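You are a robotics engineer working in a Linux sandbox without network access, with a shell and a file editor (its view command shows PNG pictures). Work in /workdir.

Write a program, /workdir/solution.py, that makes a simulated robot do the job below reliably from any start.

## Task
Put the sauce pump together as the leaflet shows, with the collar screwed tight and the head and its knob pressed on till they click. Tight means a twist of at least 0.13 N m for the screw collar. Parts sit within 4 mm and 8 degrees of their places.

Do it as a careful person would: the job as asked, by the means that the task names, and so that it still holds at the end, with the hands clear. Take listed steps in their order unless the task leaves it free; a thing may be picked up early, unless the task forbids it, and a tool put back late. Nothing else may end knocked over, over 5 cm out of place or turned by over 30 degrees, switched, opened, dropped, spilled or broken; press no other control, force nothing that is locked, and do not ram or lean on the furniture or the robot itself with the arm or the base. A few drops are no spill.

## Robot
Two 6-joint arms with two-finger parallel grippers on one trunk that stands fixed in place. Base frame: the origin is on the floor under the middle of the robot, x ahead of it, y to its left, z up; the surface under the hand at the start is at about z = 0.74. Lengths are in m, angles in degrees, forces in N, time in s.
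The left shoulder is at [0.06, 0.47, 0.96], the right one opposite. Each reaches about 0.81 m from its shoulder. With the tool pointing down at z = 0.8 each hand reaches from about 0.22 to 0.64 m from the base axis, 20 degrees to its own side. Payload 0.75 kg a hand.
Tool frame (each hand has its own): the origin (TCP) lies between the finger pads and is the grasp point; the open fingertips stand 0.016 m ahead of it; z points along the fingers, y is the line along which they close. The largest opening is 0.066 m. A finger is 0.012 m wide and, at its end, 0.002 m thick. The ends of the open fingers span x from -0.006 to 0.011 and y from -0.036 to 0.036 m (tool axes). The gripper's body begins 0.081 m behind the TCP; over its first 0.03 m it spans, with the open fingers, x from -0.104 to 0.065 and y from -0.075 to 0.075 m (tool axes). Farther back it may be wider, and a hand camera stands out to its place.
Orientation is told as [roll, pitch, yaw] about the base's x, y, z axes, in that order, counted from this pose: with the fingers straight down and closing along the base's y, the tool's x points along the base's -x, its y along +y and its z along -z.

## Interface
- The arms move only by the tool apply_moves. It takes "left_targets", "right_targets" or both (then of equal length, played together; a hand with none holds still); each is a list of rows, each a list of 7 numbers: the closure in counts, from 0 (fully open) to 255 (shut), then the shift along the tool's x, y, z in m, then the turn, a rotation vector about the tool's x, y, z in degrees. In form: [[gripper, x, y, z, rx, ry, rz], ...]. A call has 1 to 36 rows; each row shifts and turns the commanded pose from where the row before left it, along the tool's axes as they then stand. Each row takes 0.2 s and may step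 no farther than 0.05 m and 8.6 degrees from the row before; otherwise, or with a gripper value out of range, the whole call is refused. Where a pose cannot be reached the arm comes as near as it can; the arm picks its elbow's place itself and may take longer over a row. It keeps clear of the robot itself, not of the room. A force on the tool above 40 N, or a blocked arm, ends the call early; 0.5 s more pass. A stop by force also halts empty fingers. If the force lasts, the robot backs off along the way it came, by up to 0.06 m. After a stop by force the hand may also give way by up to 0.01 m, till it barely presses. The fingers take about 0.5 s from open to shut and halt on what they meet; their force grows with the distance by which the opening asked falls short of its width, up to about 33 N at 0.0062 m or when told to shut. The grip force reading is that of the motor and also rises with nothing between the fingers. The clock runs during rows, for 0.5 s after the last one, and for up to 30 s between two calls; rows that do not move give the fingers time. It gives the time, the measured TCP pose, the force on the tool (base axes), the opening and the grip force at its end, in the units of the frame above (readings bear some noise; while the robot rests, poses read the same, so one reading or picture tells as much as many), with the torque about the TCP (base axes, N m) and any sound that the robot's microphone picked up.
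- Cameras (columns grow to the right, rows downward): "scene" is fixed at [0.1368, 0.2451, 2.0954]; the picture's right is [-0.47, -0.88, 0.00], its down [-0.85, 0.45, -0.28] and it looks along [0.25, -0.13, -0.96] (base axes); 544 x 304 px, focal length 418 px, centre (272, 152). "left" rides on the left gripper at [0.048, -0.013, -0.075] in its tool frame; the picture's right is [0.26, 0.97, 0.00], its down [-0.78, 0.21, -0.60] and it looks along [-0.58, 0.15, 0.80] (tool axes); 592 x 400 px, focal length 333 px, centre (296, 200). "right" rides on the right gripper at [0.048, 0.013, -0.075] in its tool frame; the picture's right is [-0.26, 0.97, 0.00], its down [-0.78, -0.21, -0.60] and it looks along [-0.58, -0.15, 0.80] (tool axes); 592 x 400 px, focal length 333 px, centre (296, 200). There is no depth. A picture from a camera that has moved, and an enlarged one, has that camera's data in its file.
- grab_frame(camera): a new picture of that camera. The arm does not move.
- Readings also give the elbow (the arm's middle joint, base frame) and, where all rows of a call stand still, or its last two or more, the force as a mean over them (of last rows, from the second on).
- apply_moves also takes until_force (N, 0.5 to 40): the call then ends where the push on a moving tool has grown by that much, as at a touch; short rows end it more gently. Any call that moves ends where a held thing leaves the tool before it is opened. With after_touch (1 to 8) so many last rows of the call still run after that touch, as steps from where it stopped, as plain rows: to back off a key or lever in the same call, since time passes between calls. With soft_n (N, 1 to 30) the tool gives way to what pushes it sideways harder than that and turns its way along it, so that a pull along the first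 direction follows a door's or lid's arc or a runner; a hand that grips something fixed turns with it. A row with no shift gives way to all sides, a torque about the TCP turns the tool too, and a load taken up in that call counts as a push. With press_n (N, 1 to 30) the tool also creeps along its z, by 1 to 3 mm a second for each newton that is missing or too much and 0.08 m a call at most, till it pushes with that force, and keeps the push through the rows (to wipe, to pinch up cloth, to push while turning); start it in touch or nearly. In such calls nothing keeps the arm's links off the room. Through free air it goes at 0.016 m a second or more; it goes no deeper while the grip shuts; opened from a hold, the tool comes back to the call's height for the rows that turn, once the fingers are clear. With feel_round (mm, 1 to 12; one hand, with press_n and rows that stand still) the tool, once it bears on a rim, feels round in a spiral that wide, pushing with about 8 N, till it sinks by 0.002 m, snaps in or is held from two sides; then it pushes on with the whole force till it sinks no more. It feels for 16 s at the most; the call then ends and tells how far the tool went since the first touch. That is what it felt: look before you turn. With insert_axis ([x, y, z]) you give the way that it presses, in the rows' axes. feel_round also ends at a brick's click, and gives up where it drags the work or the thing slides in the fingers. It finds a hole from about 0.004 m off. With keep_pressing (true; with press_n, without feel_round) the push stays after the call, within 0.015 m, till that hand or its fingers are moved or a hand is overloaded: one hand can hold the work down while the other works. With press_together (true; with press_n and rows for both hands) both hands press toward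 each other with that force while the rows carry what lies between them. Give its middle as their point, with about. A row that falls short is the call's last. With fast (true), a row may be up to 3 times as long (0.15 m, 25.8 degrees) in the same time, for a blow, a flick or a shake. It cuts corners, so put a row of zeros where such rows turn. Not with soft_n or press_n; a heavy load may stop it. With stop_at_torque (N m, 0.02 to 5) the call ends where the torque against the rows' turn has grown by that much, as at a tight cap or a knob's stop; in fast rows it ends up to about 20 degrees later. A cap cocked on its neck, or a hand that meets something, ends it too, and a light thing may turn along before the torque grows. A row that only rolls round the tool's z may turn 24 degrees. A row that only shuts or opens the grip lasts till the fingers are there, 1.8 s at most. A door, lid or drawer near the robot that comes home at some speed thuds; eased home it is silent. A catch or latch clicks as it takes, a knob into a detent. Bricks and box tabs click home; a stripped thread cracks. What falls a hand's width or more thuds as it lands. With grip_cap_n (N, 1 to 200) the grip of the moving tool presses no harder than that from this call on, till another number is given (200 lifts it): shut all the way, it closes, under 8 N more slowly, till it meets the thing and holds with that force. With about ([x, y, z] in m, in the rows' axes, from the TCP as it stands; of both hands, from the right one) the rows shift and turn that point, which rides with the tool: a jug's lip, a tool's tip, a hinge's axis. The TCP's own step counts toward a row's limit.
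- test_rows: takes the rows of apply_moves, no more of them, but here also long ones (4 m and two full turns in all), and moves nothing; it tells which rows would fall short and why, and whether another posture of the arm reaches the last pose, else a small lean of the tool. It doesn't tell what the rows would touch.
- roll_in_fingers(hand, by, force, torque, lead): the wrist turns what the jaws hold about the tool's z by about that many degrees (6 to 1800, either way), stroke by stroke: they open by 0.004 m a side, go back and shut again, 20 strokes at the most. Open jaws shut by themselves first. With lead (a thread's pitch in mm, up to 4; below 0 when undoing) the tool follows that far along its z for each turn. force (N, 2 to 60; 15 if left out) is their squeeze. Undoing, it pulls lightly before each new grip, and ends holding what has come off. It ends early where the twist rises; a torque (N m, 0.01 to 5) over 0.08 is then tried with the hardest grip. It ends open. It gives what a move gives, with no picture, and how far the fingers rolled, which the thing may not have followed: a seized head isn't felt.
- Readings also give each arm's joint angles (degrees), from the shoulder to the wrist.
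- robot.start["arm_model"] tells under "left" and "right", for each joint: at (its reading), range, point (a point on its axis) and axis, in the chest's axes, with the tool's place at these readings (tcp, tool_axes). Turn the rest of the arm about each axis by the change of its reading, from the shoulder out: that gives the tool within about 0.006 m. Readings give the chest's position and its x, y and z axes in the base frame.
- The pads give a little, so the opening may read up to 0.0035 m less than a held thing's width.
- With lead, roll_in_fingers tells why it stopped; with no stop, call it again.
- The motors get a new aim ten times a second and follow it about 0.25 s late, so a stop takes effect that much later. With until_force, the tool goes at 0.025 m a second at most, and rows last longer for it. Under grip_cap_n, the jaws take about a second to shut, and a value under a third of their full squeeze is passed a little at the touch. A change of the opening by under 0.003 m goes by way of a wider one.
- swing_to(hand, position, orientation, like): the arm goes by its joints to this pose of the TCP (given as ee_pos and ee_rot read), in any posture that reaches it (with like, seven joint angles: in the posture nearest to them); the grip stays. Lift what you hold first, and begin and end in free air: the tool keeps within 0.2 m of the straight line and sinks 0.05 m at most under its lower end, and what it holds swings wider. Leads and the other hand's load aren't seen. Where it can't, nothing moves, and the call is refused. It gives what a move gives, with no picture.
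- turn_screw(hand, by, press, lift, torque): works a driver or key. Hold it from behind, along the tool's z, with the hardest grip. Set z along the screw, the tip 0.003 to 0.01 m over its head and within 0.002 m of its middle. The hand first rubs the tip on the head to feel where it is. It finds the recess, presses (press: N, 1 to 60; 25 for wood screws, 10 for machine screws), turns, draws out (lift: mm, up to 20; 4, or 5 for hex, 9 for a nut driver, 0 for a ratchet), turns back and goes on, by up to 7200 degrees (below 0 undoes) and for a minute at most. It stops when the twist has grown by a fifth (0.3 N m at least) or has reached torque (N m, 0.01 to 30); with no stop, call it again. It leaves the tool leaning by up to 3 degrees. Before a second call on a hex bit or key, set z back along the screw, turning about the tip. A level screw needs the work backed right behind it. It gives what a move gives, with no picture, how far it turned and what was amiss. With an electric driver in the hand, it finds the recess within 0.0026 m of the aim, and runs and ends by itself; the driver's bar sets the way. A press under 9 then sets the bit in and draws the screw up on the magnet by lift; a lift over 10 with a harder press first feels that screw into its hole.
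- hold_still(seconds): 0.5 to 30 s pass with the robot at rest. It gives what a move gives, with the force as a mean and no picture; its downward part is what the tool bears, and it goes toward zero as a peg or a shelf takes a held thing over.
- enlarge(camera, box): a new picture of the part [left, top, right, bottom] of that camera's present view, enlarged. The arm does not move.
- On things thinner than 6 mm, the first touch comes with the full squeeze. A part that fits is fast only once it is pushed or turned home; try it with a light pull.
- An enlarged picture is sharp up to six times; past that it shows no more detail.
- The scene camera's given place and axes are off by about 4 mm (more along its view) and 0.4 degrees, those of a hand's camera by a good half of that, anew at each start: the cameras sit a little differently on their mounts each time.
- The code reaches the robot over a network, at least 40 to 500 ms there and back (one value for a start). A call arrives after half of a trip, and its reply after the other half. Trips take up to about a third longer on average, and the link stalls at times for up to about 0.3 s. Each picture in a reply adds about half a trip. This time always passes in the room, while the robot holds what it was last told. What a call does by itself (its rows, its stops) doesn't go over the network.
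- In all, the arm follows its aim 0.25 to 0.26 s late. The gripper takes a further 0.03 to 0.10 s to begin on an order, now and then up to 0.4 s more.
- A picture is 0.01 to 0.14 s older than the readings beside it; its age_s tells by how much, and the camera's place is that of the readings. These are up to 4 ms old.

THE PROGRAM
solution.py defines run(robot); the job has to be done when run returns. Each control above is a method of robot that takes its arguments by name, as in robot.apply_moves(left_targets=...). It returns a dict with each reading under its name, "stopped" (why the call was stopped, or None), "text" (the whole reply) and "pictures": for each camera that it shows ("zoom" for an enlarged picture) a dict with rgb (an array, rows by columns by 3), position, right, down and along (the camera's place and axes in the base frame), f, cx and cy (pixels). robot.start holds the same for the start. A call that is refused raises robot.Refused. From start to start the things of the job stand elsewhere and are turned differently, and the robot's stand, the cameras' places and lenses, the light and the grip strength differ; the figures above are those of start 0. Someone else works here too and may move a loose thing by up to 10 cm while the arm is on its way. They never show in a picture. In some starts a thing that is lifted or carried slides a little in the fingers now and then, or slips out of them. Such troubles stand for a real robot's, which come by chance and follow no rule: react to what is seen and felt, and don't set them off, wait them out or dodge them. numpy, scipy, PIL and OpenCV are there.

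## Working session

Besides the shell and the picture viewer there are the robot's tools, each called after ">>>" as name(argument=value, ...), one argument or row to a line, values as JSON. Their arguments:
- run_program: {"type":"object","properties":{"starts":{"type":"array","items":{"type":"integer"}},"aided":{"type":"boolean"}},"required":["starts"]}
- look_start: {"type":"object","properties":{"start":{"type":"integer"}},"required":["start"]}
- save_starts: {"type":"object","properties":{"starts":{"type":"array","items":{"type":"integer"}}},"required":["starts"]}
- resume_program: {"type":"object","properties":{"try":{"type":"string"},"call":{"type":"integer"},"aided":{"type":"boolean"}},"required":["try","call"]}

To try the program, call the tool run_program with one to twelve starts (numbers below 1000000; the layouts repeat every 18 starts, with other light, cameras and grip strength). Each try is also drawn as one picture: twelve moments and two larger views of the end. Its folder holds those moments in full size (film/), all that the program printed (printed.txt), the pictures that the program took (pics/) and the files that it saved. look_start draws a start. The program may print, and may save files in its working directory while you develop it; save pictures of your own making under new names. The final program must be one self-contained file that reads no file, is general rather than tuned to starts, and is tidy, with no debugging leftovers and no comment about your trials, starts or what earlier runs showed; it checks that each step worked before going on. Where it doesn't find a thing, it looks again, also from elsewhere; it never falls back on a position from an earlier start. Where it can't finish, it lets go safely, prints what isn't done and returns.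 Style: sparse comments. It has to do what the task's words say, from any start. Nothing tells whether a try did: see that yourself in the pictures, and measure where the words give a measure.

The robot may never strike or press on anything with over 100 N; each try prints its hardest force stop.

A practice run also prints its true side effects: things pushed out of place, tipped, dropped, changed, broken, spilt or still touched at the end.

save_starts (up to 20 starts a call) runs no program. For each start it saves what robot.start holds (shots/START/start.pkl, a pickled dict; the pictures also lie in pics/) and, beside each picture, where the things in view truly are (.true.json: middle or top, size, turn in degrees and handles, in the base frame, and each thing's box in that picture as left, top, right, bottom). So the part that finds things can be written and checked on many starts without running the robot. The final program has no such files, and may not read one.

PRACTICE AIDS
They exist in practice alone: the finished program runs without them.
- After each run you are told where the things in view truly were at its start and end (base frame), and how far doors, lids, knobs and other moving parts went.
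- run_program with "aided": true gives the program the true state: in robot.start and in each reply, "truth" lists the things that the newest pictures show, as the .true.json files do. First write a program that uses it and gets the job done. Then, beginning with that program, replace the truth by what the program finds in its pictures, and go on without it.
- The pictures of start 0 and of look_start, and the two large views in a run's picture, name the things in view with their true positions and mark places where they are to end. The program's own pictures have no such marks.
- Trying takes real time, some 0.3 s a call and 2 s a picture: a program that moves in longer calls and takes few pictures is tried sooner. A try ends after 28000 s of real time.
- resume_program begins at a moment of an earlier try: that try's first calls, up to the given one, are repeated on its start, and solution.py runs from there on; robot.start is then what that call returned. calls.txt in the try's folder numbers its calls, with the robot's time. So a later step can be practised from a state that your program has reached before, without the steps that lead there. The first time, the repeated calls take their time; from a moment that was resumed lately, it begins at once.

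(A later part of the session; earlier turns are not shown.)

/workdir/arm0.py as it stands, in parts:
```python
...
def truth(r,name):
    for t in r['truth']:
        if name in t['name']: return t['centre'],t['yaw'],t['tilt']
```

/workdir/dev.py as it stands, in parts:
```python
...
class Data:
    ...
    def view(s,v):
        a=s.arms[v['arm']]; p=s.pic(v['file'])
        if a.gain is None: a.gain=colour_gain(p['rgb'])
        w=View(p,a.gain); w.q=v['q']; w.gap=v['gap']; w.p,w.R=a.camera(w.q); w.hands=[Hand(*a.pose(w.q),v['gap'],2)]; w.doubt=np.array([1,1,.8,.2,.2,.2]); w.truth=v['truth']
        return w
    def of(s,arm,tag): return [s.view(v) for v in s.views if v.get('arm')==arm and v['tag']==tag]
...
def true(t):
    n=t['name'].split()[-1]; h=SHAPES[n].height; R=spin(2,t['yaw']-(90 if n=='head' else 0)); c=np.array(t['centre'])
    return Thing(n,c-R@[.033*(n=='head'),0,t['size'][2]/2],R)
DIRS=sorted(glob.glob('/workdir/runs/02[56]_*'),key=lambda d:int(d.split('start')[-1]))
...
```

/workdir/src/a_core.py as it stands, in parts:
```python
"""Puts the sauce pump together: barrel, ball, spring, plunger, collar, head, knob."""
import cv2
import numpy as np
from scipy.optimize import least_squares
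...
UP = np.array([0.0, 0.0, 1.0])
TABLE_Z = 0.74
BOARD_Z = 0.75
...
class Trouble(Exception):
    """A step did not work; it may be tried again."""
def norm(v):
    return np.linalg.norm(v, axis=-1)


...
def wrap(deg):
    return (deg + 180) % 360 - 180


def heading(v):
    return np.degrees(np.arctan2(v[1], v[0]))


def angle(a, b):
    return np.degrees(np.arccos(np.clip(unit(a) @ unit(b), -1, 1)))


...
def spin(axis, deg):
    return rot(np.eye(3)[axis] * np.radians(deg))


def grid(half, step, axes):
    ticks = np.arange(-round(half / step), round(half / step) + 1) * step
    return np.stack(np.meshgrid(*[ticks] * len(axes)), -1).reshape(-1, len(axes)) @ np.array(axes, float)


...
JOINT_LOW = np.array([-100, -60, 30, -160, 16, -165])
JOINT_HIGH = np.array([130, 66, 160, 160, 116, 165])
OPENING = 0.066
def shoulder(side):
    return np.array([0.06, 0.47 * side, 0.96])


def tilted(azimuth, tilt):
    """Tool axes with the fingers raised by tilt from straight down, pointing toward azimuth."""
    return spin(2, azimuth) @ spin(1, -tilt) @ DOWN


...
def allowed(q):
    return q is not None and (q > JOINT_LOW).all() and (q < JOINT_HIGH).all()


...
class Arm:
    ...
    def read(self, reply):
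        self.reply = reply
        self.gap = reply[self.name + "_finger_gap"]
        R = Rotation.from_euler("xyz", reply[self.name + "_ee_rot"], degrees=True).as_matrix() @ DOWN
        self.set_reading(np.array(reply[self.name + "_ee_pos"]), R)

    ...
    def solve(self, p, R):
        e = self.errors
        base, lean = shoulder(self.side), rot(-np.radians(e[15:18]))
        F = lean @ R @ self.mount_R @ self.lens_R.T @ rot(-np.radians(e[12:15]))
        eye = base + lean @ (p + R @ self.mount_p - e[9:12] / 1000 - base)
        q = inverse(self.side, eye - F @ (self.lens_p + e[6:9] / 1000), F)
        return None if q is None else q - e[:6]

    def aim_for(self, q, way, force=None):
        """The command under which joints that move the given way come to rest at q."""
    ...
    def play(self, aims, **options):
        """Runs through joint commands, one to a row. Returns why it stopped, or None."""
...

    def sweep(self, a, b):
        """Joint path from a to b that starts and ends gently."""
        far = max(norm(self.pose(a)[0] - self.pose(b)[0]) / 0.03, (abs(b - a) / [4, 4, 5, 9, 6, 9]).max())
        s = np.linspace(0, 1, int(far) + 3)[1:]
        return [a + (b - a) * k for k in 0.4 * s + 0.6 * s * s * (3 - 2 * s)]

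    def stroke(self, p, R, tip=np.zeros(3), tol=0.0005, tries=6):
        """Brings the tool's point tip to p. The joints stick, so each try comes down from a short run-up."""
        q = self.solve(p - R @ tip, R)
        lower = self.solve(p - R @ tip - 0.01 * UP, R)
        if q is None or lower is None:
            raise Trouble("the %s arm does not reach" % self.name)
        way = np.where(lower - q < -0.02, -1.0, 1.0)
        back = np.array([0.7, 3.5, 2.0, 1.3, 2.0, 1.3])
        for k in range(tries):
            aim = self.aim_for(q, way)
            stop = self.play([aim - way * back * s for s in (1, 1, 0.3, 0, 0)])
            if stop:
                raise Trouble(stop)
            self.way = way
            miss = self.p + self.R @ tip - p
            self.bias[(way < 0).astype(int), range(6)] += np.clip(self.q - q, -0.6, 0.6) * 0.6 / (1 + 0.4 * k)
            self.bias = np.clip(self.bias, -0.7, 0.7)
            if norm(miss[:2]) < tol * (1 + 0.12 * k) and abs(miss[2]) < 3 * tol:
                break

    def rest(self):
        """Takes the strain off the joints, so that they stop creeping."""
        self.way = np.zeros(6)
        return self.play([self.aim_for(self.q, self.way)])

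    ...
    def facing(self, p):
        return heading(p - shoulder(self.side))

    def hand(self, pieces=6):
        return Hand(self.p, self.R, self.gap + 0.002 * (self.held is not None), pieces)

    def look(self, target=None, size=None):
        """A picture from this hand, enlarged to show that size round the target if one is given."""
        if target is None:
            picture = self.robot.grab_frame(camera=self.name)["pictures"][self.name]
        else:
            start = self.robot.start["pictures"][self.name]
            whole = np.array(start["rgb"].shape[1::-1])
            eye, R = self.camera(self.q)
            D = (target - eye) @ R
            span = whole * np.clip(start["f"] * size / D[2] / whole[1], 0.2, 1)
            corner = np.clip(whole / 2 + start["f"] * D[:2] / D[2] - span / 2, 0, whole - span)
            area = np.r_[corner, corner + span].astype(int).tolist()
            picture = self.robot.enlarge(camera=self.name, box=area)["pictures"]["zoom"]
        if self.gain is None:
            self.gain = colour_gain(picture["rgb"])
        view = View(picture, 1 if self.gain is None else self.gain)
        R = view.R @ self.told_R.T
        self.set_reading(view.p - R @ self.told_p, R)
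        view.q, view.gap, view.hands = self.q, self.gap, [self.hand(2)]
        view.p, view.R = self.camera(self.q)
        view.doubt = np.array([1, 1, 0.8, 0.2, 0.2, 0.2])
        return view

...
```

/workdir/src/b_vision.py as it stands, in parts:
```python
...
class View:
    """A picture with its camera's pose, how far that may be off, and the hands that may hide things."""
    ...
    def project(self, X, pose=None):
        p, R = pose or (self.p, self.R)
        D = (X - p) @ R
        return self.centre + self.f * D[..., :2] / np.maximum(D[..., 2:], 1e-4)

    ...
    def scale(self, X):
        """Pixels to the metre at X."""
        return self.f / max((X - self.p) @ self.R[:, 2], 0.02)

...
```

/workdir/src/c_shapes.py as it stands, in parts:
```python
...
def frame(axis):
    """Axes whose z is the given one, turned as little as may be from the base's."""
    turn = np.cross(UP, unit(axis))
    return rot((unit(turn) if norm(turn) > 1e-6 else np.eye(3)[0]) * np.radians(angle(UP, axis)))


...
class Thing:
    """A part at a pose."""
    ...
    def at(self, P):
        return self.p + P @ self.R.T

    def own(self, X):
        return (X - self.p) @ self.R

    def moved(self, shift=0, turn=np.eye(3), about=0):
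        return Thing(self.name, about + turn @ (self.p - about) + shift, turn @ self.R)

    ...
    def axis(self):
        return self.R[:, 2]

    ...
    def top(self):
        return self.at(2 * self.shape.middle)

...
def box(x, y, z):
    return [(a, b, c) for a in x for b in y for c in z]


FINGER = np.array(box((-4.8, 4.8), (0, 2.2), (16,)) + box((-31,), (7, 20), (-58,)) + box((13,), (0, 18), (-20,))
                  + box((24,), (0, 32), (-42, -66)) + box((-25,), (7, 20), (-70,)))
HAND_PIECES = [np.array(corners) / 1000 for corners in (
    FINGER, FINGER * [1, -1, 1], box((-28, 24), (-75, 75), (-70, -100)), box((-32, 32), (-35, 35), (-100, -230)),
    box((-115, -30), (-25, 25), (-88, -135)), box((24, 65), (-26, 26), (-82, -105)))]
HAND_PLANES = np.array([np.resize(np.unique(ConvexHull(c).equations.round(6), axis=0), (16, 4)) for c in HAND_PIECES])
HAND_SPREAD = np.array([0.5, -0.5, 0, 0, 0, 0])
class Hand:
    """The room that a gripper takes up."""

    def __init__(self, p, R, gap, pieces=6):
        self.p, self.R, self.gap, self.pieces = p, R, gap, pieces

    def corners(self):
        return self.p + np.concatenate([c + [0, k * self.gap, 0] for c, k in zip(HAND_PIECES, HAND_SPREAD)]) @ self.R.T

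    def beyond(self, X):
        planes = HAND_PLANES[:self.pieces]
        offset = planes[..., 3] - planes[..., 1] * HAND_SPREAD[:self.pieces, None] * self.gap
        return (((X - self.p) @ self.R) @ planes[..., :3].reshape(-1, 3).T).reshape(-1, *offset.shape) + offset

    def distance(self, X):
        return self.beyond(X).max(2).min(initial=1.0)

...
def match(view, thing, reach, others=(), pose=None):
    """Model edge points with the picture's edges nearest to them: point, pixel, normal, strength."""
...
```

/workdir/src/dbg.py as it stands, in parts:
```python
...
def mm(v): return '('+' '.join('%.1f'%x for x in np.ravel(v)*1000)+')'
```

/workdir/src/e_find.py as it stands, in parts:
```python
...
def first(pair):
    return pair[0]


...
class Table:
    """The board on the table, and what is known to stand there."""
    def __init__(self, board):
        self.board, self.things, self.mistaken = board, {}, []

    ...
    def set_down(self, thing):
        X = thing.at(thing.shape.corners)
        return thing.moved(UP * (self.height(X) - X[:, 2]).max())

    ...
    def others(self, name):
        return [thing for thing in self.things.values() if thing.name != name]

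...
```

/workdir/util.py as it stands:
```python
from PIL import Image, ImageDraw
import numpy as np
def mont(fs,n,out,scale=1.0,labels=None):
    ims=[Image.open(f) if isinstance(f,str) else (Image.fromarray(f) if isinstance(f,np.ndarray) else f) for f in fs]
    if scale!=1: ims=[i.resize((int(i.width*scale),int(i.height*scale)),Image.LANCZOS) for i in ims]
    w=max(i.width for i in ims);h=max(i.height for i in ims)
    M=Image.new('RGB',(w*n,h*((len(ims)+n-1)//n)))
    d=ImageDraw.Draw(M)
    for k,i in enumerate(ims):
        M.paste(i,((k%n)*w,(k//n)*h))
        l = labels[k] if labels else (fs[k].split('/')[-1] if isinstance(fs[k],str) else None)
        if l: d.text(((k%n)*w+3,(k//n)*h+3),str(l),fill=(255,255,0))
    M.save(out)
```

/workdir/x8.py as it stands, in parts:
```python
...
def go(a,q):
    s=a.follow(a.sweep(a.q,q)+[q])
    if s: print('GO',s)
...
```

```bash
cd /workdir && OMP_NUM_THREADS=1 python3 -c "
exec(open('dev.py').read())
ims=[]
for d in DIRS[:3]:
    D=Data(d)
    for a in ('left','right'):
        vs=D.of(a,'cal')
        for v in (vs[3],vs[4],vs[5]):
            t=true(D.truth['crock']); c=v.project(t.middle); h=.17*v.scale(t.middle)/2; k=110/h
            im=cv2.warpAffine(v.rgb,np.array([[k,0,110-k*c[0]],[0,k,110-k*c[1]]]),(220,220),flags=cv2.INTER_CUBIC)
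            ims.append((255*np.clip(im/255,0,1)**.7).astype(np.uint8))
mont(ims[:12],6,'pics/m1.png')
"
```

```text
(no output)
```

View /workdir/pics/m1.png

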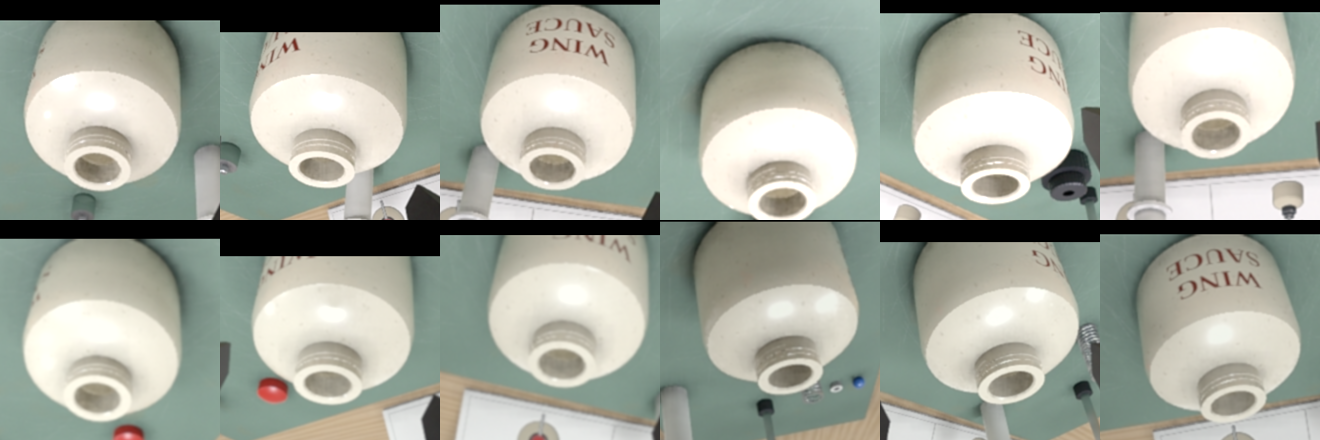

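```bash
cd /workdir && python3 - <<'EOF'
import re
p='src/a_core.py'; s=open(p).read()
s=s.replace('''import cv2
import numpy''','''from itertools import product

import cv2
import numpy''')
old=s[s.index('    def sweep(self, a, b):'):s.index('    def stroke(')]
s=s.replace(old,'''    def sweep(self, q, rise):
        """Joint path to q that starts and ends gently, with the shoulder raised by so much on the way."""
        far = max(norm(self.pose(q)[0] - self.p) / 0.035, (abs(q - self.q) / [4, 4, 5, 9, 6, 9]).max())
        s = np.linspace(0, 1, int(far + rise / 2) + 4)
        path = self.q + (q - self.q) * (s * s * (3 - 2 * s))[:, None]
        path[:, 1] = np.maximum(path[:, 1] - rise * abs(np.sin(np.pi * s)) ** 1.5, JOINT_LOW[1])
        return path

''')
s=s.replace('''    def rest(self):''','''    def dip(self, depth):
        """Lowers the tool by the shoulder alone; friction keeps the other joints, and so the aim, as they are."""
        self.way = np.eye(6)[1]
        q = self.q + self.way * np.degrees(depth / norm((self.p - shoulder(self.side))[:2]))
        stop = self.play([self.aim_for((self.q + q) / 2, self.way)] + [self.aim_for(q, self.way)] * 2)
        if stop:
            raise Trouble(stop)

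    def rest(self):''')
s=s.replace('''    def look(self, target''','''    def carried(self):
        return self.held.moved(self.p, self.R)

    def carry(self, thing):
        self.held = thing.moved(-self.p).moved(0, self.R.T)

    def look(self, target''')
open(p,'w').write(s)
p='src/c_shapes.py'; s=open(p).read()
s=s.replace('''    def beyond(self, X):
        planes''','''    def cloud(self):
        pieces = np.split(self.corners(), np.cumsum([len(c) for c in HAND_PIECES])[:-1])
        return np.concatenate([(c + (c[:, None] - c) * s).reshape(-1, 3) for c in pieces for s in (0.15, 0.4)])

    def beyond(self, X):
        planes''')
open(p,'w').write(s)
EOF
cat > src/f_plan.py <<'EOF'


# ---------------------------------------------------------------- planning

# Height at which a part is gripped, how far ahead of the TCP that lies, and its width there.
GRIPS = {"barrel": (0.1055, 0.010, 0.0316), "ball": (0.008, 0.0115, 0.016), "spring": (0.05, 0.008, 0.022),
         "plunger": (0.085, 0.008, 0.012), "collar": (0.019, 0.004, 0.058), "head": (0.018, 0.005, 0.03),
         "knob": (0.012, 0.0105, 0.04)}
# What a part goes into or onto, and its height over the crock's foot when it is let go.
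SEATS = {"barrel": ("crock", 0.016), "ball": ("barrel", 0.131), "spring": ("barrel", 0.097),
         "plunger": ("barrel", 0.091), "collar": ("plunger", 0.1), "head": ("plunger", 0.171), "knob": ("head", 0.198)}
HOVER = 0.022
NO_WAY = (np.inf, None, None)


def posture_cost(q):
    if not allowed(q):
        return np.inf
    margin = np.minimum(q - JOINT_LOW, JOINT_HIGH - q) / [15, 15, 25, 20, 18, 20]
    return (q[3] / 90) ** 2 + (q[5] / 120) ** 2 + 4 * (np.maximum(1 - margin, 0) ** 2).sum()


def open_gap(name):
    return min(GRIPS[name][2] + 0.02, OPENING)


def holds(thing):
    """Ways to have the part in the fingers, as its pose in the tool's frame."""
    height, ahead, _ = GRIPS[thing.name]
    azimuths = (-48, -32, -16, 0, 16, 32, 48, 156, 168, 180, 192, 204) if thing.name == "head" else (0,)
    rolls = (0,) if thing.axis[2] > 0.7 else (0, 180)
    return [Thing(thing.name, ahead * UP - height * R[2], R.T)
            for tilt, azimuth, roll in product((10, 20, 28, 34, 40, 46, 52, 58, 65), azimuths, rolls)
            for R in [tilted(azimuth, tilt) @ spin(2, roll)]]


def alike(thing):
    """The poses that can't be told from this one."""
    if thing.name == "head":
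        return [thing]
    return [Thing(thing.name, thing.p, thing.R @ spin(2, yaw)) for yaw in range(0, 360, 10)]


class Room:
    """What a hand must keep clear of: things, hands, the table, the leaflet, the dish, the wall, the robot's stand."""

    def __init__(self, table, things, hands=()):
        self.table = table
        self.points = np.concatenate([t.at(t.shape.cloud) for t in things] + [hand.cloud() for hand in hands])

    def clearance(self, hand, held=None):
        X = hand.corners()
        X = X[(X - hand.p) @ hand.R[:, 2] < 0]
        clear = hand.distance(self.points[norm(self.points - hand.p + 0.1 * hand.R[:, 2]) < 0.2])
        if held:
            load = held.moved(hand.p, hand.R)
            P, radius = load.own(self.points), norm(load.shape.corners[:, :2]).max()
            half = load.shape.height / 2
            clear = min(clear, np.maximum(norm(P[:, :2]) - radius, abs(P[:, 2] - half) - half).min())
            X = np.r_[X, load.at(load.shape.corners)]
        (x, y, z), board = X.T, self.table.board
        return min(clear, (z - self.table.height(X)).min(), (board[0] + 0.175 + 0.3 * (z - TABLE_Z) - x).min(),
                   (0.63 - y).min(), np.maximum(x - 0.22, z - 0.785).min(),
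                   np.maximum(y - board[1] + 0.4, z - 0.78).min())

    def tool_for(self, thing, held, R):
        """Where the TCP goes for this hold, kept up off the table, and by how much it had to be raised."""
        point = GRIPS[thing.name][0] * UP
        p = thing.at(point) - R @ held.at(point)
        tips = p + np.array(box((-0.005, 0.005), np.array([-0.5, 0.5]) * open_gap(thing.name), (0.016,))) @ R.T
        raised = max((self.table.height(tips) + 0.0025 - tips[:, 2]).max(), 0)
        return p + raised * UP, raised

    def handle(self, arm, held, poses, rise=0.05):
        """The best way to have the hand at one of the part's poses, with room to come and go: cost, pose, tool axes."""
        options = []
        for pose in poses:
            R = pose.R @ held.R.T
            if abs(R[2, 1]) < 0.5 and R[2, 2] < 0:
                p, raised = self.tool_for(pose, held, R)
                cost = posture_cost(arm.solve(p, R)) if raised < 0.005 else np.inf
                options.append((cost + 200 * raised + 20 * R[2, 1] ** 2, pose, p, R))
        best = NO_WAY
        for cost, pose, p, R in sorted(options, key=first):
            if cost >= best[0]:
                break
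            stops = [p, p + rise * UP, p - 0.05 * R[:, 2] + 0.01 * UP]
            cost += sum(posture_cost(arm.solve(stop, R)) for stop in stops[1:]) / 4
            if cost < best[0]:
                clear = min(self.clearance(Hand(stop, R, open_gap(pose.name))) for stop in stops)
                if clear > 0.003:
                    best = min(best, (cost + 4 * max(1 - clear / 0.022, 0) ** 2, pose, R), key=first)
        return best


class Planner:
    """Chooses the arm and the hold for a part and, where one move won't do, a place to set it down in between."""

    def __init__(self, table, arms):
        self.table, self.arms = table, arms
        self.front = 180

    def room(self, name):
        """The surroundings of a part that is handled; the fingers come close to the pump's upper parts by design."""
        snug = {name} | {"barrel", "collar", "head"} & set(self.table.stack)
        return Room(self.table, [thing for thing in self.table.things.values() if thing.name not in snug])

    def seat(self, name):
        return Thing(name, self.table.things["crock"].p + SEATS[name][1] * UP, spin(2, self.front))

    def seating(self, arm, held, room):
        seat = self.seat(held.name)
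        rise = self.table.things[SEATS[held.name][0]].top[2] + HOVER + 0.02 - seat.p[2]
        if held.name != "head":
            return room.handle(arm, held, alike(seat), rise)
        turned = [(off, room.handle(arm, held, [seat.moved(0, spin(2, off), seat.p)], rise)) for off in range(-20, 21, 10)]
        return min([(cost + (off / 20) ** 2, pose, R) for off, (cost, pose, R) in turned], key=first)

    def waysides(self, name):
        """Upright poses on free patches of the board, the patches that both arms reach well first."""
        points = Room(self.table, self.table.others(name)).points[:, :2]
        spots = [spot for spot in self.table.bare if norm(points - spot[:2]).min() > 0.055]
        spots.sort(key=lambda spot: max(norm(spot - shoulder(side)) for side in (1, -1)))
        chosen = []
        for spot in spots:
            if all(norm(spot - other) > 0.05 for other in chosen):
                chosen.append(spot)
        poses = [Thing(name, spot, spin(2, yaw)) for spot in chosen[:12] for yaw in range(0, 360 if name == "head" else 1, 30)]
        return [pose for pose in poses if norm(points - pose.at(np.array([0.06, 0, 0]))[:2]).min() > 0.03 or name != "head"]

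    def plan(self, thing):
        """Returns the arm, the hold, the tool's axes for the grip, and the pose to set it down in (None: its seat)."""
        room = self.room(thing.name)

        def feasible(ways):
            return [(way, arm, held) for way, arm, held in ways if way[0] < np.inf]

        def best(ways, poses):
            return min([(way[0] + room.handle(arm, held, poses)[0], arm, held, way[2]) for way, arm, held in ways],
                       key=first, default=NO_WAY)

        picks = feasible((room.handle(arm, held, alike(thing)), arm, held) for arm in self.arms for held in holds(thing))
        cost, *choice = min([(way[0] + self.seating(arm, held, room)[0], arm, held, way[2], None)
                             for way, arm, held in picks], key=first, default=NO_WAY)
        if cost > 6 and picks:
            upright = Thing(thing.name, thing.p)
            ends = feasible((self.seating(arm, held, room), arm, held) for arm in self.arms for held in holds(upright))
            for onward, pose in sorted([(best(ends, alike(pose))[0], pose) for pose in self.waysides(thing.name)], key=first):
                if onward + 2 >= cost < np.inf:
                    break
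                there, *way = best(picks, alike(pose))
                if min(onward, 30) + there + 2 < cost:
                    cost, choice = min(onward, 30) + there + 2, [*way, pose]
        if cost == np.inf:
            raise Trouble("no way to grip the %s" % thing.name)
        self.cost = cost
        return choice
EOF
python3 - <<'EOF'
p='/workdir/src/e_find.py'; s=open(p).read()
s=s.replace("self.board, self.things, self.mistaken = board, {}, []","self.board, self.things, self.stack = board, {}, [\"crock\"]\n        self.mistaken, self.bare = [], []")
s+='''
    def find_bare(self, view):
        """Notes the patches of the board on which nothing shows."""
        r, g, b = cv2.split(view.rgb)
        green = (g - r > 0.04 * (g + r)) & (g > b)
        spots = np.append(self.board[:2], BOARD_Z) + grid(0.36, 0.02, np.eye(3)[:2])
        patch = grid(0.033, 0.003, np.eye(3)[:2])
        self.bare = [spot for spot in spots[self.beyond(spots).max(1) < -0.035]
                     if view.at(green, view.project(spot + patch)).mean() > 0.97]
'''
open(p,'w').write(s)
EOF
cat > an22.py <<'EOF'
exec(open('dev.py').read())
L=pickle.load(open('layouts.pkl','rb'))
D=Data(DIRS[0]); arms=list(D.arms.values())
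import re
lay={}
for line in open('layouts.txt'):
    if line[0].isdigit(): cur=lay.setdefault(int(line.split()[0]),{}); continue
    m=re.match(r'\s+(.*?) (\[.*?\]) (\[.*?\]) (\S+) (\S+) ',line); cur[m[1].split()[-1]]=dict(name=m[1],centre=eval(m[2]),size=eval(m[3]),yaw=float(m[4]),tilt=float(m[5]))
def setup(k):
    tr=lay[k]; T=Table(np.array(tr['board']['centre'][:2]+[0.]))
    for n in ('crock',*GRIPS):
        t=true(tr[n])
        if tr[n]['tilt']>60: t=Thing(n,np.array(tr[n]['centre'])-0,spin(2,180+(tr[n]['yaw']%180-90))@spin(1,85.8)); t=T.set_down(t.moved(t.p-t.middle))
        T.things[n]=t
    sp=np.append(T.board[:2],BOARD_Z)+grid(.36,.02,np.eye(3)[:2]); T.bare=[s for s in sp[T.beyond(sp).max(1)<-.035] if norm(s[:2]-T.board[:2]-[-.095,.24])>.07]
    return T
if __name__=='__main__':
  for k in range(int(sys.argv[1]),18,2):
    T=setup(k); P=Planner(T,arms); s='%2d '%k; t0=time.time()
    for n in GRIPS:
        for _ in range(3):
            try: arm,held,R,goal=P.plan(T.things[n])
            except Trouble as e: s+=' %s NONE'%n; break
            s+=' %s:%s%.0f/%.1f'%(n[:3],arm.name[0].upper(),angle(held.axis,-UP),P.cost)
            if goal is None: break
            s+='>(%.2f %.2f %d)'%(*goal.p[:2],heading(goal.R[:,0])); T.things[n]=goal
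        T.stack.append(n); T.things[n]=P.seat(n)
        if n in('ball','spring'): del T.things[n]
    print(s,'%.0fs'%(time.time()-t0),flush=True)
EOF
export OMP_NUM_THREADS=1; (python3 an22.py 0 > /tmp/a0 2>&1 & python3 an22.py 1 > /tmp/a1 2>&1; wait); sort -n /tmp/a0 /tmp/a1
```

```text
 0  bar:R40/2.4 bal:L28/1.3 spr:R34/0.2 plu:L28/0.9 col:L28/2.5 hea:R34/2.1 kno:L34/1.3 4s
 1  bar:L20/1.9 bal:L10/0.6 spr:L10/0.1 plu:L20/0.0 col:R10/3.8>(0.42 -0.01 0) col:L28/1.7 hea:R20/3.3>(0.42 -0.01 180) hea:L20/0.3 kno:R52/4.6 21s
 2  bar:L65/5.6 bal:L34/2.3 spr:L28/0.2 plu:L28/0.9 col:R34/2.4 hea:R34/3.0 kno:L34/0.6 5s
 3  bar:L40/3.1 bal:L34/1.8 spr:L40/2.2 plu:L40/1.3 col:R40/4.0 head NONE kno:R46/2.2 3s
 4  bar:L20/1.9 bal:L20/0.6 spr:L10/0.5 plu:L20/0.0 col:L28/1.7 hea:L28/3.8 kno:R52/3.7 6s
 5  bar:L34/3.5 bal:L28/1.9 spr:R34/1.0 plu:L28/0.9 col:L28/2.4 hea:R34/2.8 kno:R34/2.0 5s
 6  bar:L34/3.3 bal:L28/1.1 spr:R34/0.7 plu:L28/0.9 col:R34/3.4 hea:L28/1.7 kno:R34/1.0 5s
 7  bar:L20/1.9 bal:L10/0.0 spr:L40/5.3 plu:L20/0.0 col:R10/4.4>(0.44 -0.07 0) col:L28/2.4 hea:L20/0.4 kno:L20/1.2 12s
 8  bar:L40/2.4 bal:L28/1.6 spr:L28/0.1 plu:L28/0.9 col:L28/2.7 hea:R10/4.9>(0.42 -0.19 90) hea:R40/2.5 kno:R46/5.7 25s
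 9  bar:L65/5.0 bal:L10/0.0 spr:L10/0.1 plu:L10/0.0 col:L40/9.0 hea:L34/3.4 kno:R28/2.6>(0.42 0.05 0) kno:L10/0.0 18s
10  bar:L65/6.0 bal:L34/1.9 spr:R40/1.2 plu:L40/1.3 col:R40/3.6 hea:R10/5.2>(0.46 -0.13 119) hea:R46/2.5 kno:L40/1.6 15s
11  bar:L34/2.4 bal:L28/1.5 spr:L28/1.6 plu:L28/0.9 col:R34/2.7 hea:R40/2.3 kno:R34/1.1 6s
12  bar:L20/2.0 bal:L10/0.9 spr:L20/0.0 plu:L20/0.0 col:R28/4.6>(0.42 -0.01 0) col:L28/1.7 hea:R10/3.2>(0.42 -0.01 180) hea:L20/0.3 knob NONE 27s
13  bar:L34/3.2 bal:L28/1.6 spr:L28/0.5 plu:L28/0.9 col:L28/2.8 hea:R40/2.1 kno:R34/0.8 6s
14  bar:L34/3.7 bal:L28/0.8 spr:L28/1.1 plu:L28/0.9 col:R34/3.6 hea:R40/2.4 kno:L34/1.3 7s
15  bar:R34/2.2 bal:L28/1.3 spr:L28/0.7 plu:L28/0.9 col:R34/2.8 hea:R46/4.5 kno:R40/2.1 5s
16  bar:L34/3.1 bal:L28/1.2 spr:L28/1.0 plu:L28/0.9 col:R34/2.5 hea:R10/4.6>(0.48 -0.17 119) hea:R34/2.2 kno:R34/2.0 21s
17  bar:R40/2.9 bal:R28/0.9 spr:L28/1.1 plu:L28/0.9 col:R34/2.4 hea:R10/5.0>(0.42 -0.19 90) hea:R40/2.5 kno:R34/1.7 26s
```

```bash
cd /workdir && cat > an23.py <<'EOF'
__name__='x'
exec(open('an22.py').read())
JOINT_LOW[4]=6; JOINT_LOW[2]=20
for k,n in ((3,'head'),(12,'knob'),(9,'collar'),(7,'spring')):
    T=setup(k); P=Planner(T,arms)
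    for m in GRIPS:
        if m==n: break
        T.stack.append(m); T.things[m]=P.seat(m)
        if m in('ball','spring'): del T.things[m]
    room=P.room(n); th=T.things[n]; out=[]
    for arm in arms:
      for held in holds(th):
        for pose in alike(th):
            R=pose.R@held.R.T; p,raised=room.tool_for(pose,held,R)
            stops=[p,p+.05*UP,p-.05*R[:,2]+.01*UP]; qs=[arm.solve(s,R) for s in stops]
            if not all(map(allowed,qs)): continue
            cl=[room.clearance(Hand(s,R,open_gap(n))) for s in stops]
            out.append((-min(cl),'%s t%.0f az%+.0f cl %s q2 %s q3 %.0f q4 %s'%(arm.name[0],angle(held.axis,-UP),wrap(heading(R[:,2])-arm.facing(p)),mm(cl),[int(q[2]) for q in qs],qs[0][3],[int(q[4]) for q in qs])))
    print(k,n,th.p); [print('   ',o[1]) for o in sorted(out)[:9]]
EOF
OMP_NUM_THREADS=1 python3 an23.py; python3 -c "
import pickle
s=pickle.load(open('/workdir/shots/0/start.pkl','rb'))
print([j['range'] for j in s['arm_model']['left']['joints']] if 'joints' in s['arm_model']['left'] else s['arm_model']['left'])" | cut -c1-400
```

```text
3 head [ 0.6755 -0.088   0.75  ]
    r t52 az+10 cl (19.9 29.8 43.4) q2 [51, 52, 69] q3 41 q4 [15, 19, 12]
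    r t58 az+10 cl (9.0 29.8 43.4) q2 [56, 58, 74] q3 82 q4 [11, 12, 13]
    r t58 az-6 cl (6.0 12.2 19.5) q2 [57, 59, 76] q3 -86 q4 [6, 7, 9]
    r t52 az-6 cl (6.0 15.1 19.5) q2 [52, 54, 71] q3 -29 q4 [12, 16, 8]
    r t65 az+10 cl (-4.1 28.2 27.0) q2 [59, 62, 78] q3 128 q4 [15, 13, 21]
    r t65 az-6 cl (-4.1 8.9 19.5) q2 [60, 64, 79] q3 -147 q4 [12, 10, 19]
12 knob [0.611 0.084 0.75 ]
    l t34 az-36 cl (-10.0 -1.0 -5.5) q2 [43, 43, 55] q3 30 q4 [49, 53, 49]
    l t28 az-26 cl (-10.3 0.1 -2.6) q2 [41, 40, 52] q3 18 q4 [50, 55, 50]
    l t28 az+4 cl (-11.2 -4.4 -8.7) q2 [48, 47, 59] q3 -3 q4 [42, 47, 41]
    l t28 az-16 cl (-11.2 6.6 -9.8) q2 [45, 45, 57] q3 12 q4 [45, 50, 45]
    l t28 az-6 cl (-12.0 5.7 -3.2) q2 [48, 47, 59] q3 5 q4 [42, 47, 42]
    l t34 az-26 cl (-12.0 -0.8 -5.3) q2 [51, 51, 62] q3 26 q4 [40, 45, 40]
    l t34 az+4 cl (-12.7 -8.7 -8.7) q2 [58, 58, 69] q3 -5 q4 [30, 35, 29]
    l t34 az-6 cl (-11.1 0.8 -13.3) q2 [58, 57, 69] q3 8 q4 [30, 35, 30]
    l t34 az-16 cl (-13.0 0.8 -13.8) q2 [55, 55, 67] q3 19 q4 [34, 39, 34]
9 collar [0.644 0.123 0.75 ]
    l t34 az+31 cl (7.2 19.8 19.9) q2 [41, 41, 54] q3 -27 q4 [47, 51, 46]
    l t40 az+31 cl (3.7 15.8 10.7) q2 [50, 50, 62] q3 -38 q4 [39, 43, 39]
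    l t28 az+1 cl (3.5 28.5 20.9) q2 [42, 41, 55] q3 -1 q4 [45, 50, 44]
    l t28 az-9 cl (2.2 27.8 19.7) q2 [41, 40, 54] q3 7 q4 [46, 51, 45]
    l t34 az-29 cl (1.1 20.3 18.4) q2 [43, 42, 55] q3 26 q4 [45, 50, 45]
    l t28 az+11 cl (0.8 27.8 17.6) q2 [41, 40, 54] q3 -8 q4 [46, 52, 45]
    l t40 az-29 cl (0.1 13.9 9.1) q2 [51, 51, 64] q3 37 q4 [38, 42, 38]
    l t46 az-29 cl (-2.0 8.6 0.2) q2 [57, 58, 70] q3 52 q4 [33, 36, 33]
    l t34 az+21 cl (-2.9 20.5 13.1) q2 [48, 48, 61] q3 -22 q4 [39, 44, 38]
7 spring [0.643 0.087 0.75 ]
    l t34 az-21 cl (9.2 36.5 27.8) q2 [37, 34, 51] q3 18 q4 [48, 53, 46]
    l t34 az-11 cl (8.9 29.6 28.7) q2 [42, 40, 56] q3 11 q4 [42, 48, 41]
    l t40 az-31 cl (8.3 27.6 29.7) q2 [40, 38, 54] q3 33 q4 [46, 51, 45]
    l t34 az-1 cl (6.1 23.6 23.3) q2 [44, 41, 57] q3 1 q4 [40, 46, 39]
    l t40 az-21 cl (5.6 31.3 22.0) q2 [48, 47, 61] q3 27 q4 [37, 42, 36]
    l t46 az-31 cl (5.1 22.6 25.1) q2 [48, 48, 62] q3 44 q4 [39, 43, 39]
    l t46 az-21 cl (2.0 25.1 17.7) q2 [56, 55, 69] q3 41 q4 [29, 33, 28]
    l t40 az-11 cl (2.0 29.4 19.9) q2 [52, 51, 66] q3 17 q4 [30, 36, 29]
    l t52 az-31 cl (1.4 18.0 20.3) q2 [54, 54, 68] q3 59 q4 [35, 38, 36]
{'at': [39.76, 4.1, 0.0, 87.97, 0.07, 88.58, 39.65], 'range': [[-175.0, 175.0], [-104.0, 70.0], [0.0, 0.0], [2.0, 178.0], [-175.0, 175.0], [-105.0, 126.0], [-175.0, 175.0]], 'point': [[0.06, 0.47, -0.0481], [0.06, 0.47, 0.0], [0.06, 0.47, 0.0], [0.1222, 0.4183, 0.295], [0.2758, 0.2905, 0.2878], [0.3526, 0.2266, 0.2841], [0.3516, 0.2272, 0.1794]], 'axis': [[0.0, 0.0, -1.0], [0.6395, 0.7688, 0.0], [
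```

```bash
cd /workdir && OMP_NUM_THREADS=1 python3 - <<'EOF'
exec(open('dev.py').read())
out=pickle.load(open(glob.glob('runs/024*/hand.pkl')[0],'rb')); ims=[]
for rgb,(e,R),p,Rt,gap,q in out:
    v=View(dict(rgb=rgb,position=e,right=R[:,0],down=R[:,1],along=R[:,2],f=333.2,cx=296,cy=200),1)
    im=(255*np.clip(rgb/255*2,0,1)**.55).astype(np.uint8); k=2; im=cv2.resize(im,None,fx=k,fy=k,interpolation=cv2.INTER_CUBIC)
    h=Hand(p,Rt,gap)
    for c in np.split(h.corners(), np.cumsum([len(c) for c in HAND_PIECES])[:-1]):
        cv2.polylines(im,[cv2.convexHull(((v.project(c)+.5)*k).astype(np.int32))],True,(255,255,0),1)
    c=(v.project(p-Rt[:,2]*.07)*k).astype(int); im=np.pad(im,((300,300),(300,300),(0,0)))[c[1]+300-230:c[1]+300+230,c[0]+300-230:c[0]+300+230]
    ims.append(im[::-1,::-1])
mont(ims,3,'pics/m1.png')
EOF
```

```text
(no output)
```

View /workdir/pics/m1.png

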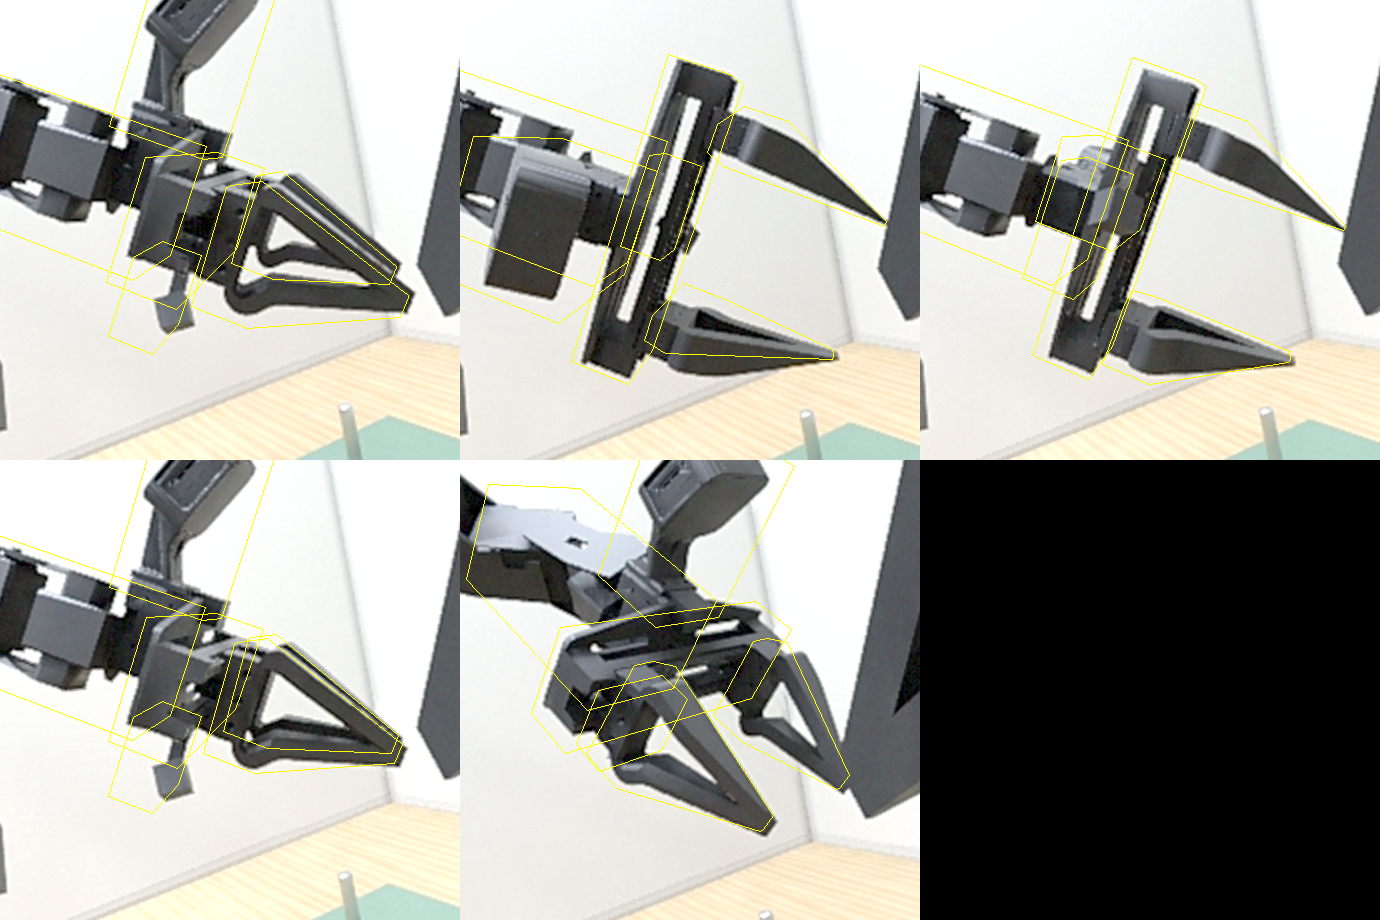

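```bash
cd /workdir && OMP_NUM_THREADS=1 python3 - <<'EOF'
exec(open('dev.py').read())
out=pickle.load(open(glob.glob('runs/024*/hand.pkl')[0],'rb')); ims=[]
# orthographic-like resampling on planes of the tool frame
for idx,plane in ((0,'y-13'),(0,'y-75'),(2,'x55'),(2,'x22'),(4,'y-13')):
    rgb,(e,R),p,Rt,gap,q=out[idx]
    v=View(dict(rgb=rgb,position=e,right=R[:,0],down=R[:,1],along=R[:,2],f=333.2,cx=296,cy=200),1)
    k=4; a,z=np.meshgrid(np.arange(-80,80,1/k),np.arange(-125,-25,1/k),indexing='ij'); c=float(plane[1:])+0*a
    P=np.stack([a,c,z] if plane[0]=='y' else [c,a,z],-1)/1000
    u=v.project(p+P@Rt.T).astype(np.float32)
    im=cv2.remap((255*np.clip(rgb/255*2,0,1)**.5).astype(np.uint8),u[...,0],u[...,1],cv2.INTER_CUBIC)
    for t in range(-80,80,20): cv2.line(im,(0,(t+80)*k),(400,(t+80)*k),(255,255,0),1); cv2.putText(im,str(t),(2,(t+80)*k+14),0,.45,(255,0,0))
    for t in range(-120,-25,20): cv2.line(im,((t+125)*k,0),((t+125)*k,640),(255,255,0),1); cv2.putText(im,str(t),((t+125)*k+2,630),0,.45,(255,0,0))
    ims.append(im); print(plane,mm((e-p)@Rt))
mont(ims[:4],4,'pics/m1.png')
EOF
```

```text
y-13 (-56.7 -321.5 -31.6)
y-75 (-56.7 -321.5 -31.6)
x55 (322.1 -63.5 -32.7)
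x22 (322.1 -63.5 -32.7)
y-13 (-180.7 -263.8 83.7)
```

View /workdir/pics/m1.png

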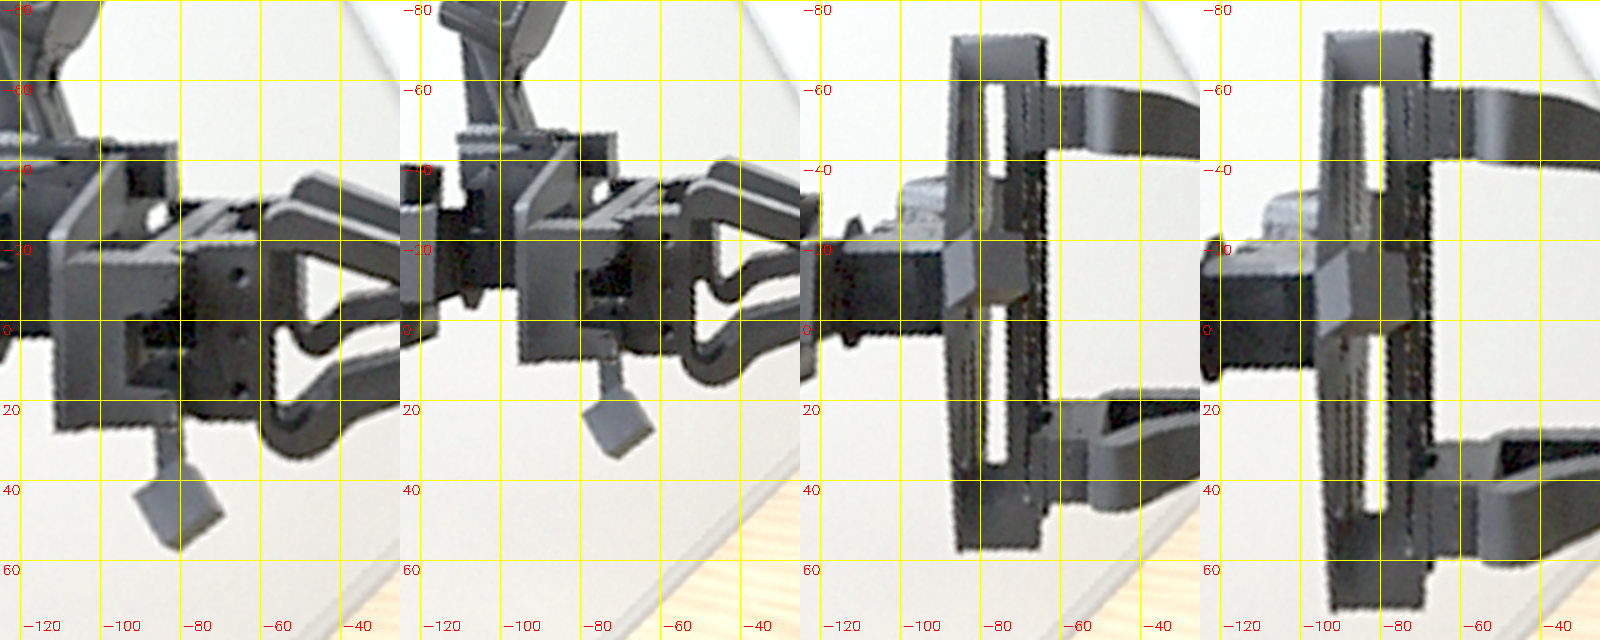

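```bash
cd /workdir && python3 - <<'EOF'
p='src/c_shapes.py'; s=open(p).read()
old=s[s.index('HAND_PIECES = '):s.index('HAND_PLANES')]
s=s.replace(old,'''CAMERA = box((65,), (-24, -2), (-80,)) + box((46, 54), (-24, -2), (-69, -92)) + box((18,), (-17, -9), (-78, -86))
HAND_PIECES = [np.array(corners) / 1000 for corners in (
    FINGER, FINGER * [1, -1, 1], box((-25, 18), (-74, 74), (-70, -97)), box((-32, 28), (-35, 35), (-97, -230)),
    box((-115, -30), (-25, 25), (-88, -135)), CAMERA)]
''')
s=s.replace('''    def __init__(self, p, R, gap, pieces=6):
        self.p, self.R, self.gap, self.pieces = p, R, gap, pieces
''','''    def __init__(self, side, p, R, gap, pieces=6):
        self.p, self.R, self.gap, self.pieces = p, R, gap, pieces
        self.axes = R * [1, side, 1]
''')
s=s.replace('''        return self.p + np.concatenate([c + [0, k * self.gap, 0] for c, k in zip(HAND_PIECES, HAND_SPREAD)]) @ self.R.T''',
'''        spread = [c + [0, k * self.gap, 0] for c, k in zip(HAND_PIECES, HAND_SPREAD)]
        return self.p + np.concatenate(spread) @ self.axes.T''')
s=s.replace("(((X - self.p) @ self.R) @ planes","((X - self.p) @ self.axes @ planes")
open(p,'w').write(s)
p='src/a_core.py'; s=open(p).read()
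s=s.replace("return Hand(self.p, self.R,","return Hand(self.side, self.p, self.R,"); open(p,'w').write(s)
p='src/f_plan.py'; s=open(p).read()
s=s.replace("Hand(stop, R,","Hand(arm.side, stop, R,"); open(p,'w').write(s)
p='dev.py'; s=open(p).read()
s=s.replace("Hand(*a.pose","Hand(a.side,*a.pose"); open(p,'w').write(s)
EOF
cat > an23.py <<'EOF'
__name__='x'
exec(open('an22.py').read())
print([len(np.unique(ConvexHull(c).equations.round(6), axis=0)) for c in HAND_PIECES])
JOINT_LOW[4]=6; JOINT_LOW[2]=20
for k,n in ((12,'knob'),(9,'collar'),(7,'spring')):
    T=setup(k); P=Planner(T,arms)
    for m in GRIPS:
        if m==n: break
        T.stack.append(m); T.things[m]=P.seat(m)
        if m in('ball','spring'): del T.things[m]
    room=P.room(n); th=T.things[n]; out=[]; arm=arms[0]
    for t,az,roll in product(range(14,60,3),range(-90,91,6),range(-180,180,10) if n=='knob' else (0,)):
        R=tilted(arm.facing(th.p)+az,t)@spin(2,roll)
        if abs(R[2,1])>.3: continue
        p,raised=room.tool_for(th,Thing(n,GRIPS[n][1]*UP-GRIPS[n][0]*R[2],R.T),R)
        stops=[p,p+.05*UP]; qs=[arm.solve(s,R) for s in stops]
        if not all(map(allowed,qs)): continue
        cl=[room.clearance(Hand(1,s,R,open_gap(n))) for s in stops]
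        out.append((-min(cl),'t%.0f az%+.0f roll %d slope %.0f raised %.1f cl %s q2 %s q3 %.0f q4 %s'%(t,az,roll,np.degrees(np.arcsin(R[2,1])),raised*1000,mm(cl),[int(q[2]) for q in qs],qs[0][3],[int(q[4]) for q in qs])))
    print(k,n,th.p); [print('   ',o[1]) for o in sorted(out)[:14 if n=='knob' else 5]]
    [print('  0',o[1]) for o in sorted(o for o in out if 'roll 0 ' in o[1])[:4*(n=='knob')]]
EOF
OMP_NUM_THREADS=1 python3 an23.py
```

```text
[13, 13, 6, 6, 6, 11]
12 knob [0.611 0.084 0.75 ]
    t23 az-6 roll -50 slope -17 raised 5.8 cl (-0.3 13.8) q2 [36, 34] q3 3 q4 [54, 60]
    t23 az+0 roll -50 slope -17 raised 5.8 cl (-2.8 15.5) q2 [37, 35] q3 -0 q4 [54, 59]
    t23 az+0 roll -40 slope -15 raised 4.6 cl (-3.4 11.5) q2 [37, 35] q3 0 q4 [53, 59]
    t35 az-12 roll -30 slope -17 raised 6.1 cl (-4.7 2.5) q2 [58, 58] q3 16 q4 [31, 36]
    t29 az+0 roll -10 slope -5 raised 0.2 cl (-5.5 0.1) q2 [50, 49] q3 0 q4 [39, 45]
    t26 az-24 roll -40 slope -16 raised 5.6 cl (-5.7 8.0) q2 [37, 36] q3 15 q4 [53, 59]
    t26 az+6 roll -40 slope -16 raised 5.6 cl (-6.0 14.1) q2 [44, 42] q3 -4 q4 [47, 52]
    t26 az-6 roll -10 slope -4 raised 0.0 cl (-6.1 5.4) q2 [44, 43] q3 4 q4 [46, 52]
    t29 az-6 roll -20 slope -10 raised 2.6 cl (-6.1 2.7) q2 [50, 49] q3 5 q4 [40, 45]
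    t35 az-18 roll -30 slope -17 raised 6.1 cl (-6.2 5.9) q2 [56, 56] q3 22 q4 [34, 39]
    t32 az-12 roll -30 slope -15 raised 5.4 cl (-6.2 3.2) q2 [54, 53] q3 13 q4 [36, 41]
    t26 az+0 roll -40 slope -16 raised 5.6 cl (-6.3 10.4) q2 [44, 43] q3 0 q4 [46, 52]
    t32 az-6 roll -20 slope -10 raised 3.1 cl (-6.4 1.2) q2 [55, 54] q3 7 q4 [34, 39]
    t32 az+0 roll -20 slope -10 raised 3.1 cl (-6.5 -0.5) q2 [55, 55] q3 -0 q4 [34, 39]
  0 t26 az+0 roll 0 slope 0 raised 0.0 cl (-9.3 2.9) q2 [44, 43] q3 0 q4 [46, 51]
  0 t32 az-30 roll 0 slope 0 raised 0.0 cl (-9.8 0.6) q2 [45, 45] q3 25 q4 [46, 51]
  0 t35 az-36 roll 0 slope 0 raised 0.0 cl (-9.8 -1.3) q2 [44, 44] q3 32 q4 [48, 52]
  0 t29 az+0 roll 0 slope 0 raised 0.0 cl (-10.1 -0.9) q2 [50, 49] q3 0 q4 [39, 45]
9 collar [0.644 0.123 0.75 ]
    t32 az+24 roll 0 slope 0 raised 0.0 cl (19.5 32.0) q2 [43, 42] q3 -21 q4 [45, 50]
    t35 az+24 roll 0 slope 0 raised 0.0 cl (18.4 26.9) q2 [48, 48] q3 -25 q4 [40, 44]
    t35 az+30 roll 0 slope 0 raised 0.0 cl (15.7 31.8) q2 [44, 43] q3 -28 q4 [45, 49]
    t29 az+18 roll 0 slope 0 raised 0.0 cl (15.1 35.2) q2 [40, 39] q3 -14 q4 [47, 52]
    t38 az+24 roll 0 slope 0 raised 0.0 cl (14.6 24.1) q2 [52, 52] q3 -31 q4 [35, 40]
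7 spring [0.643 0.087 0.75 ]
    t32 az-18 roll 0 slope 0 raised 0.0 cl (10.7 41.8) q2 [34, 30] q3 14 q4 [50, 57]
    t32 az-12 roll 0 slope 0 raised 0.0 cl (10.6 35.8) q2 [37, 34] q3 10 q4 [47, 54]
    t35 az-18 roll 0 slope 0 raised 0.0 cl (9.8 39.4) q2 [41, 38] q3 18 q4 [44, 49]
    t32 az-6 roll 0 slope 0 raised 0.0 cl (9.3 32.7) q2 [39, 36] q3 5 q4 [45, 52]
    t32 az+18 roll 0 slope 0 raised 0.0 cl (8.8 35.1) q2 [34, 30] q3 -14 q4 [50, 57]
```

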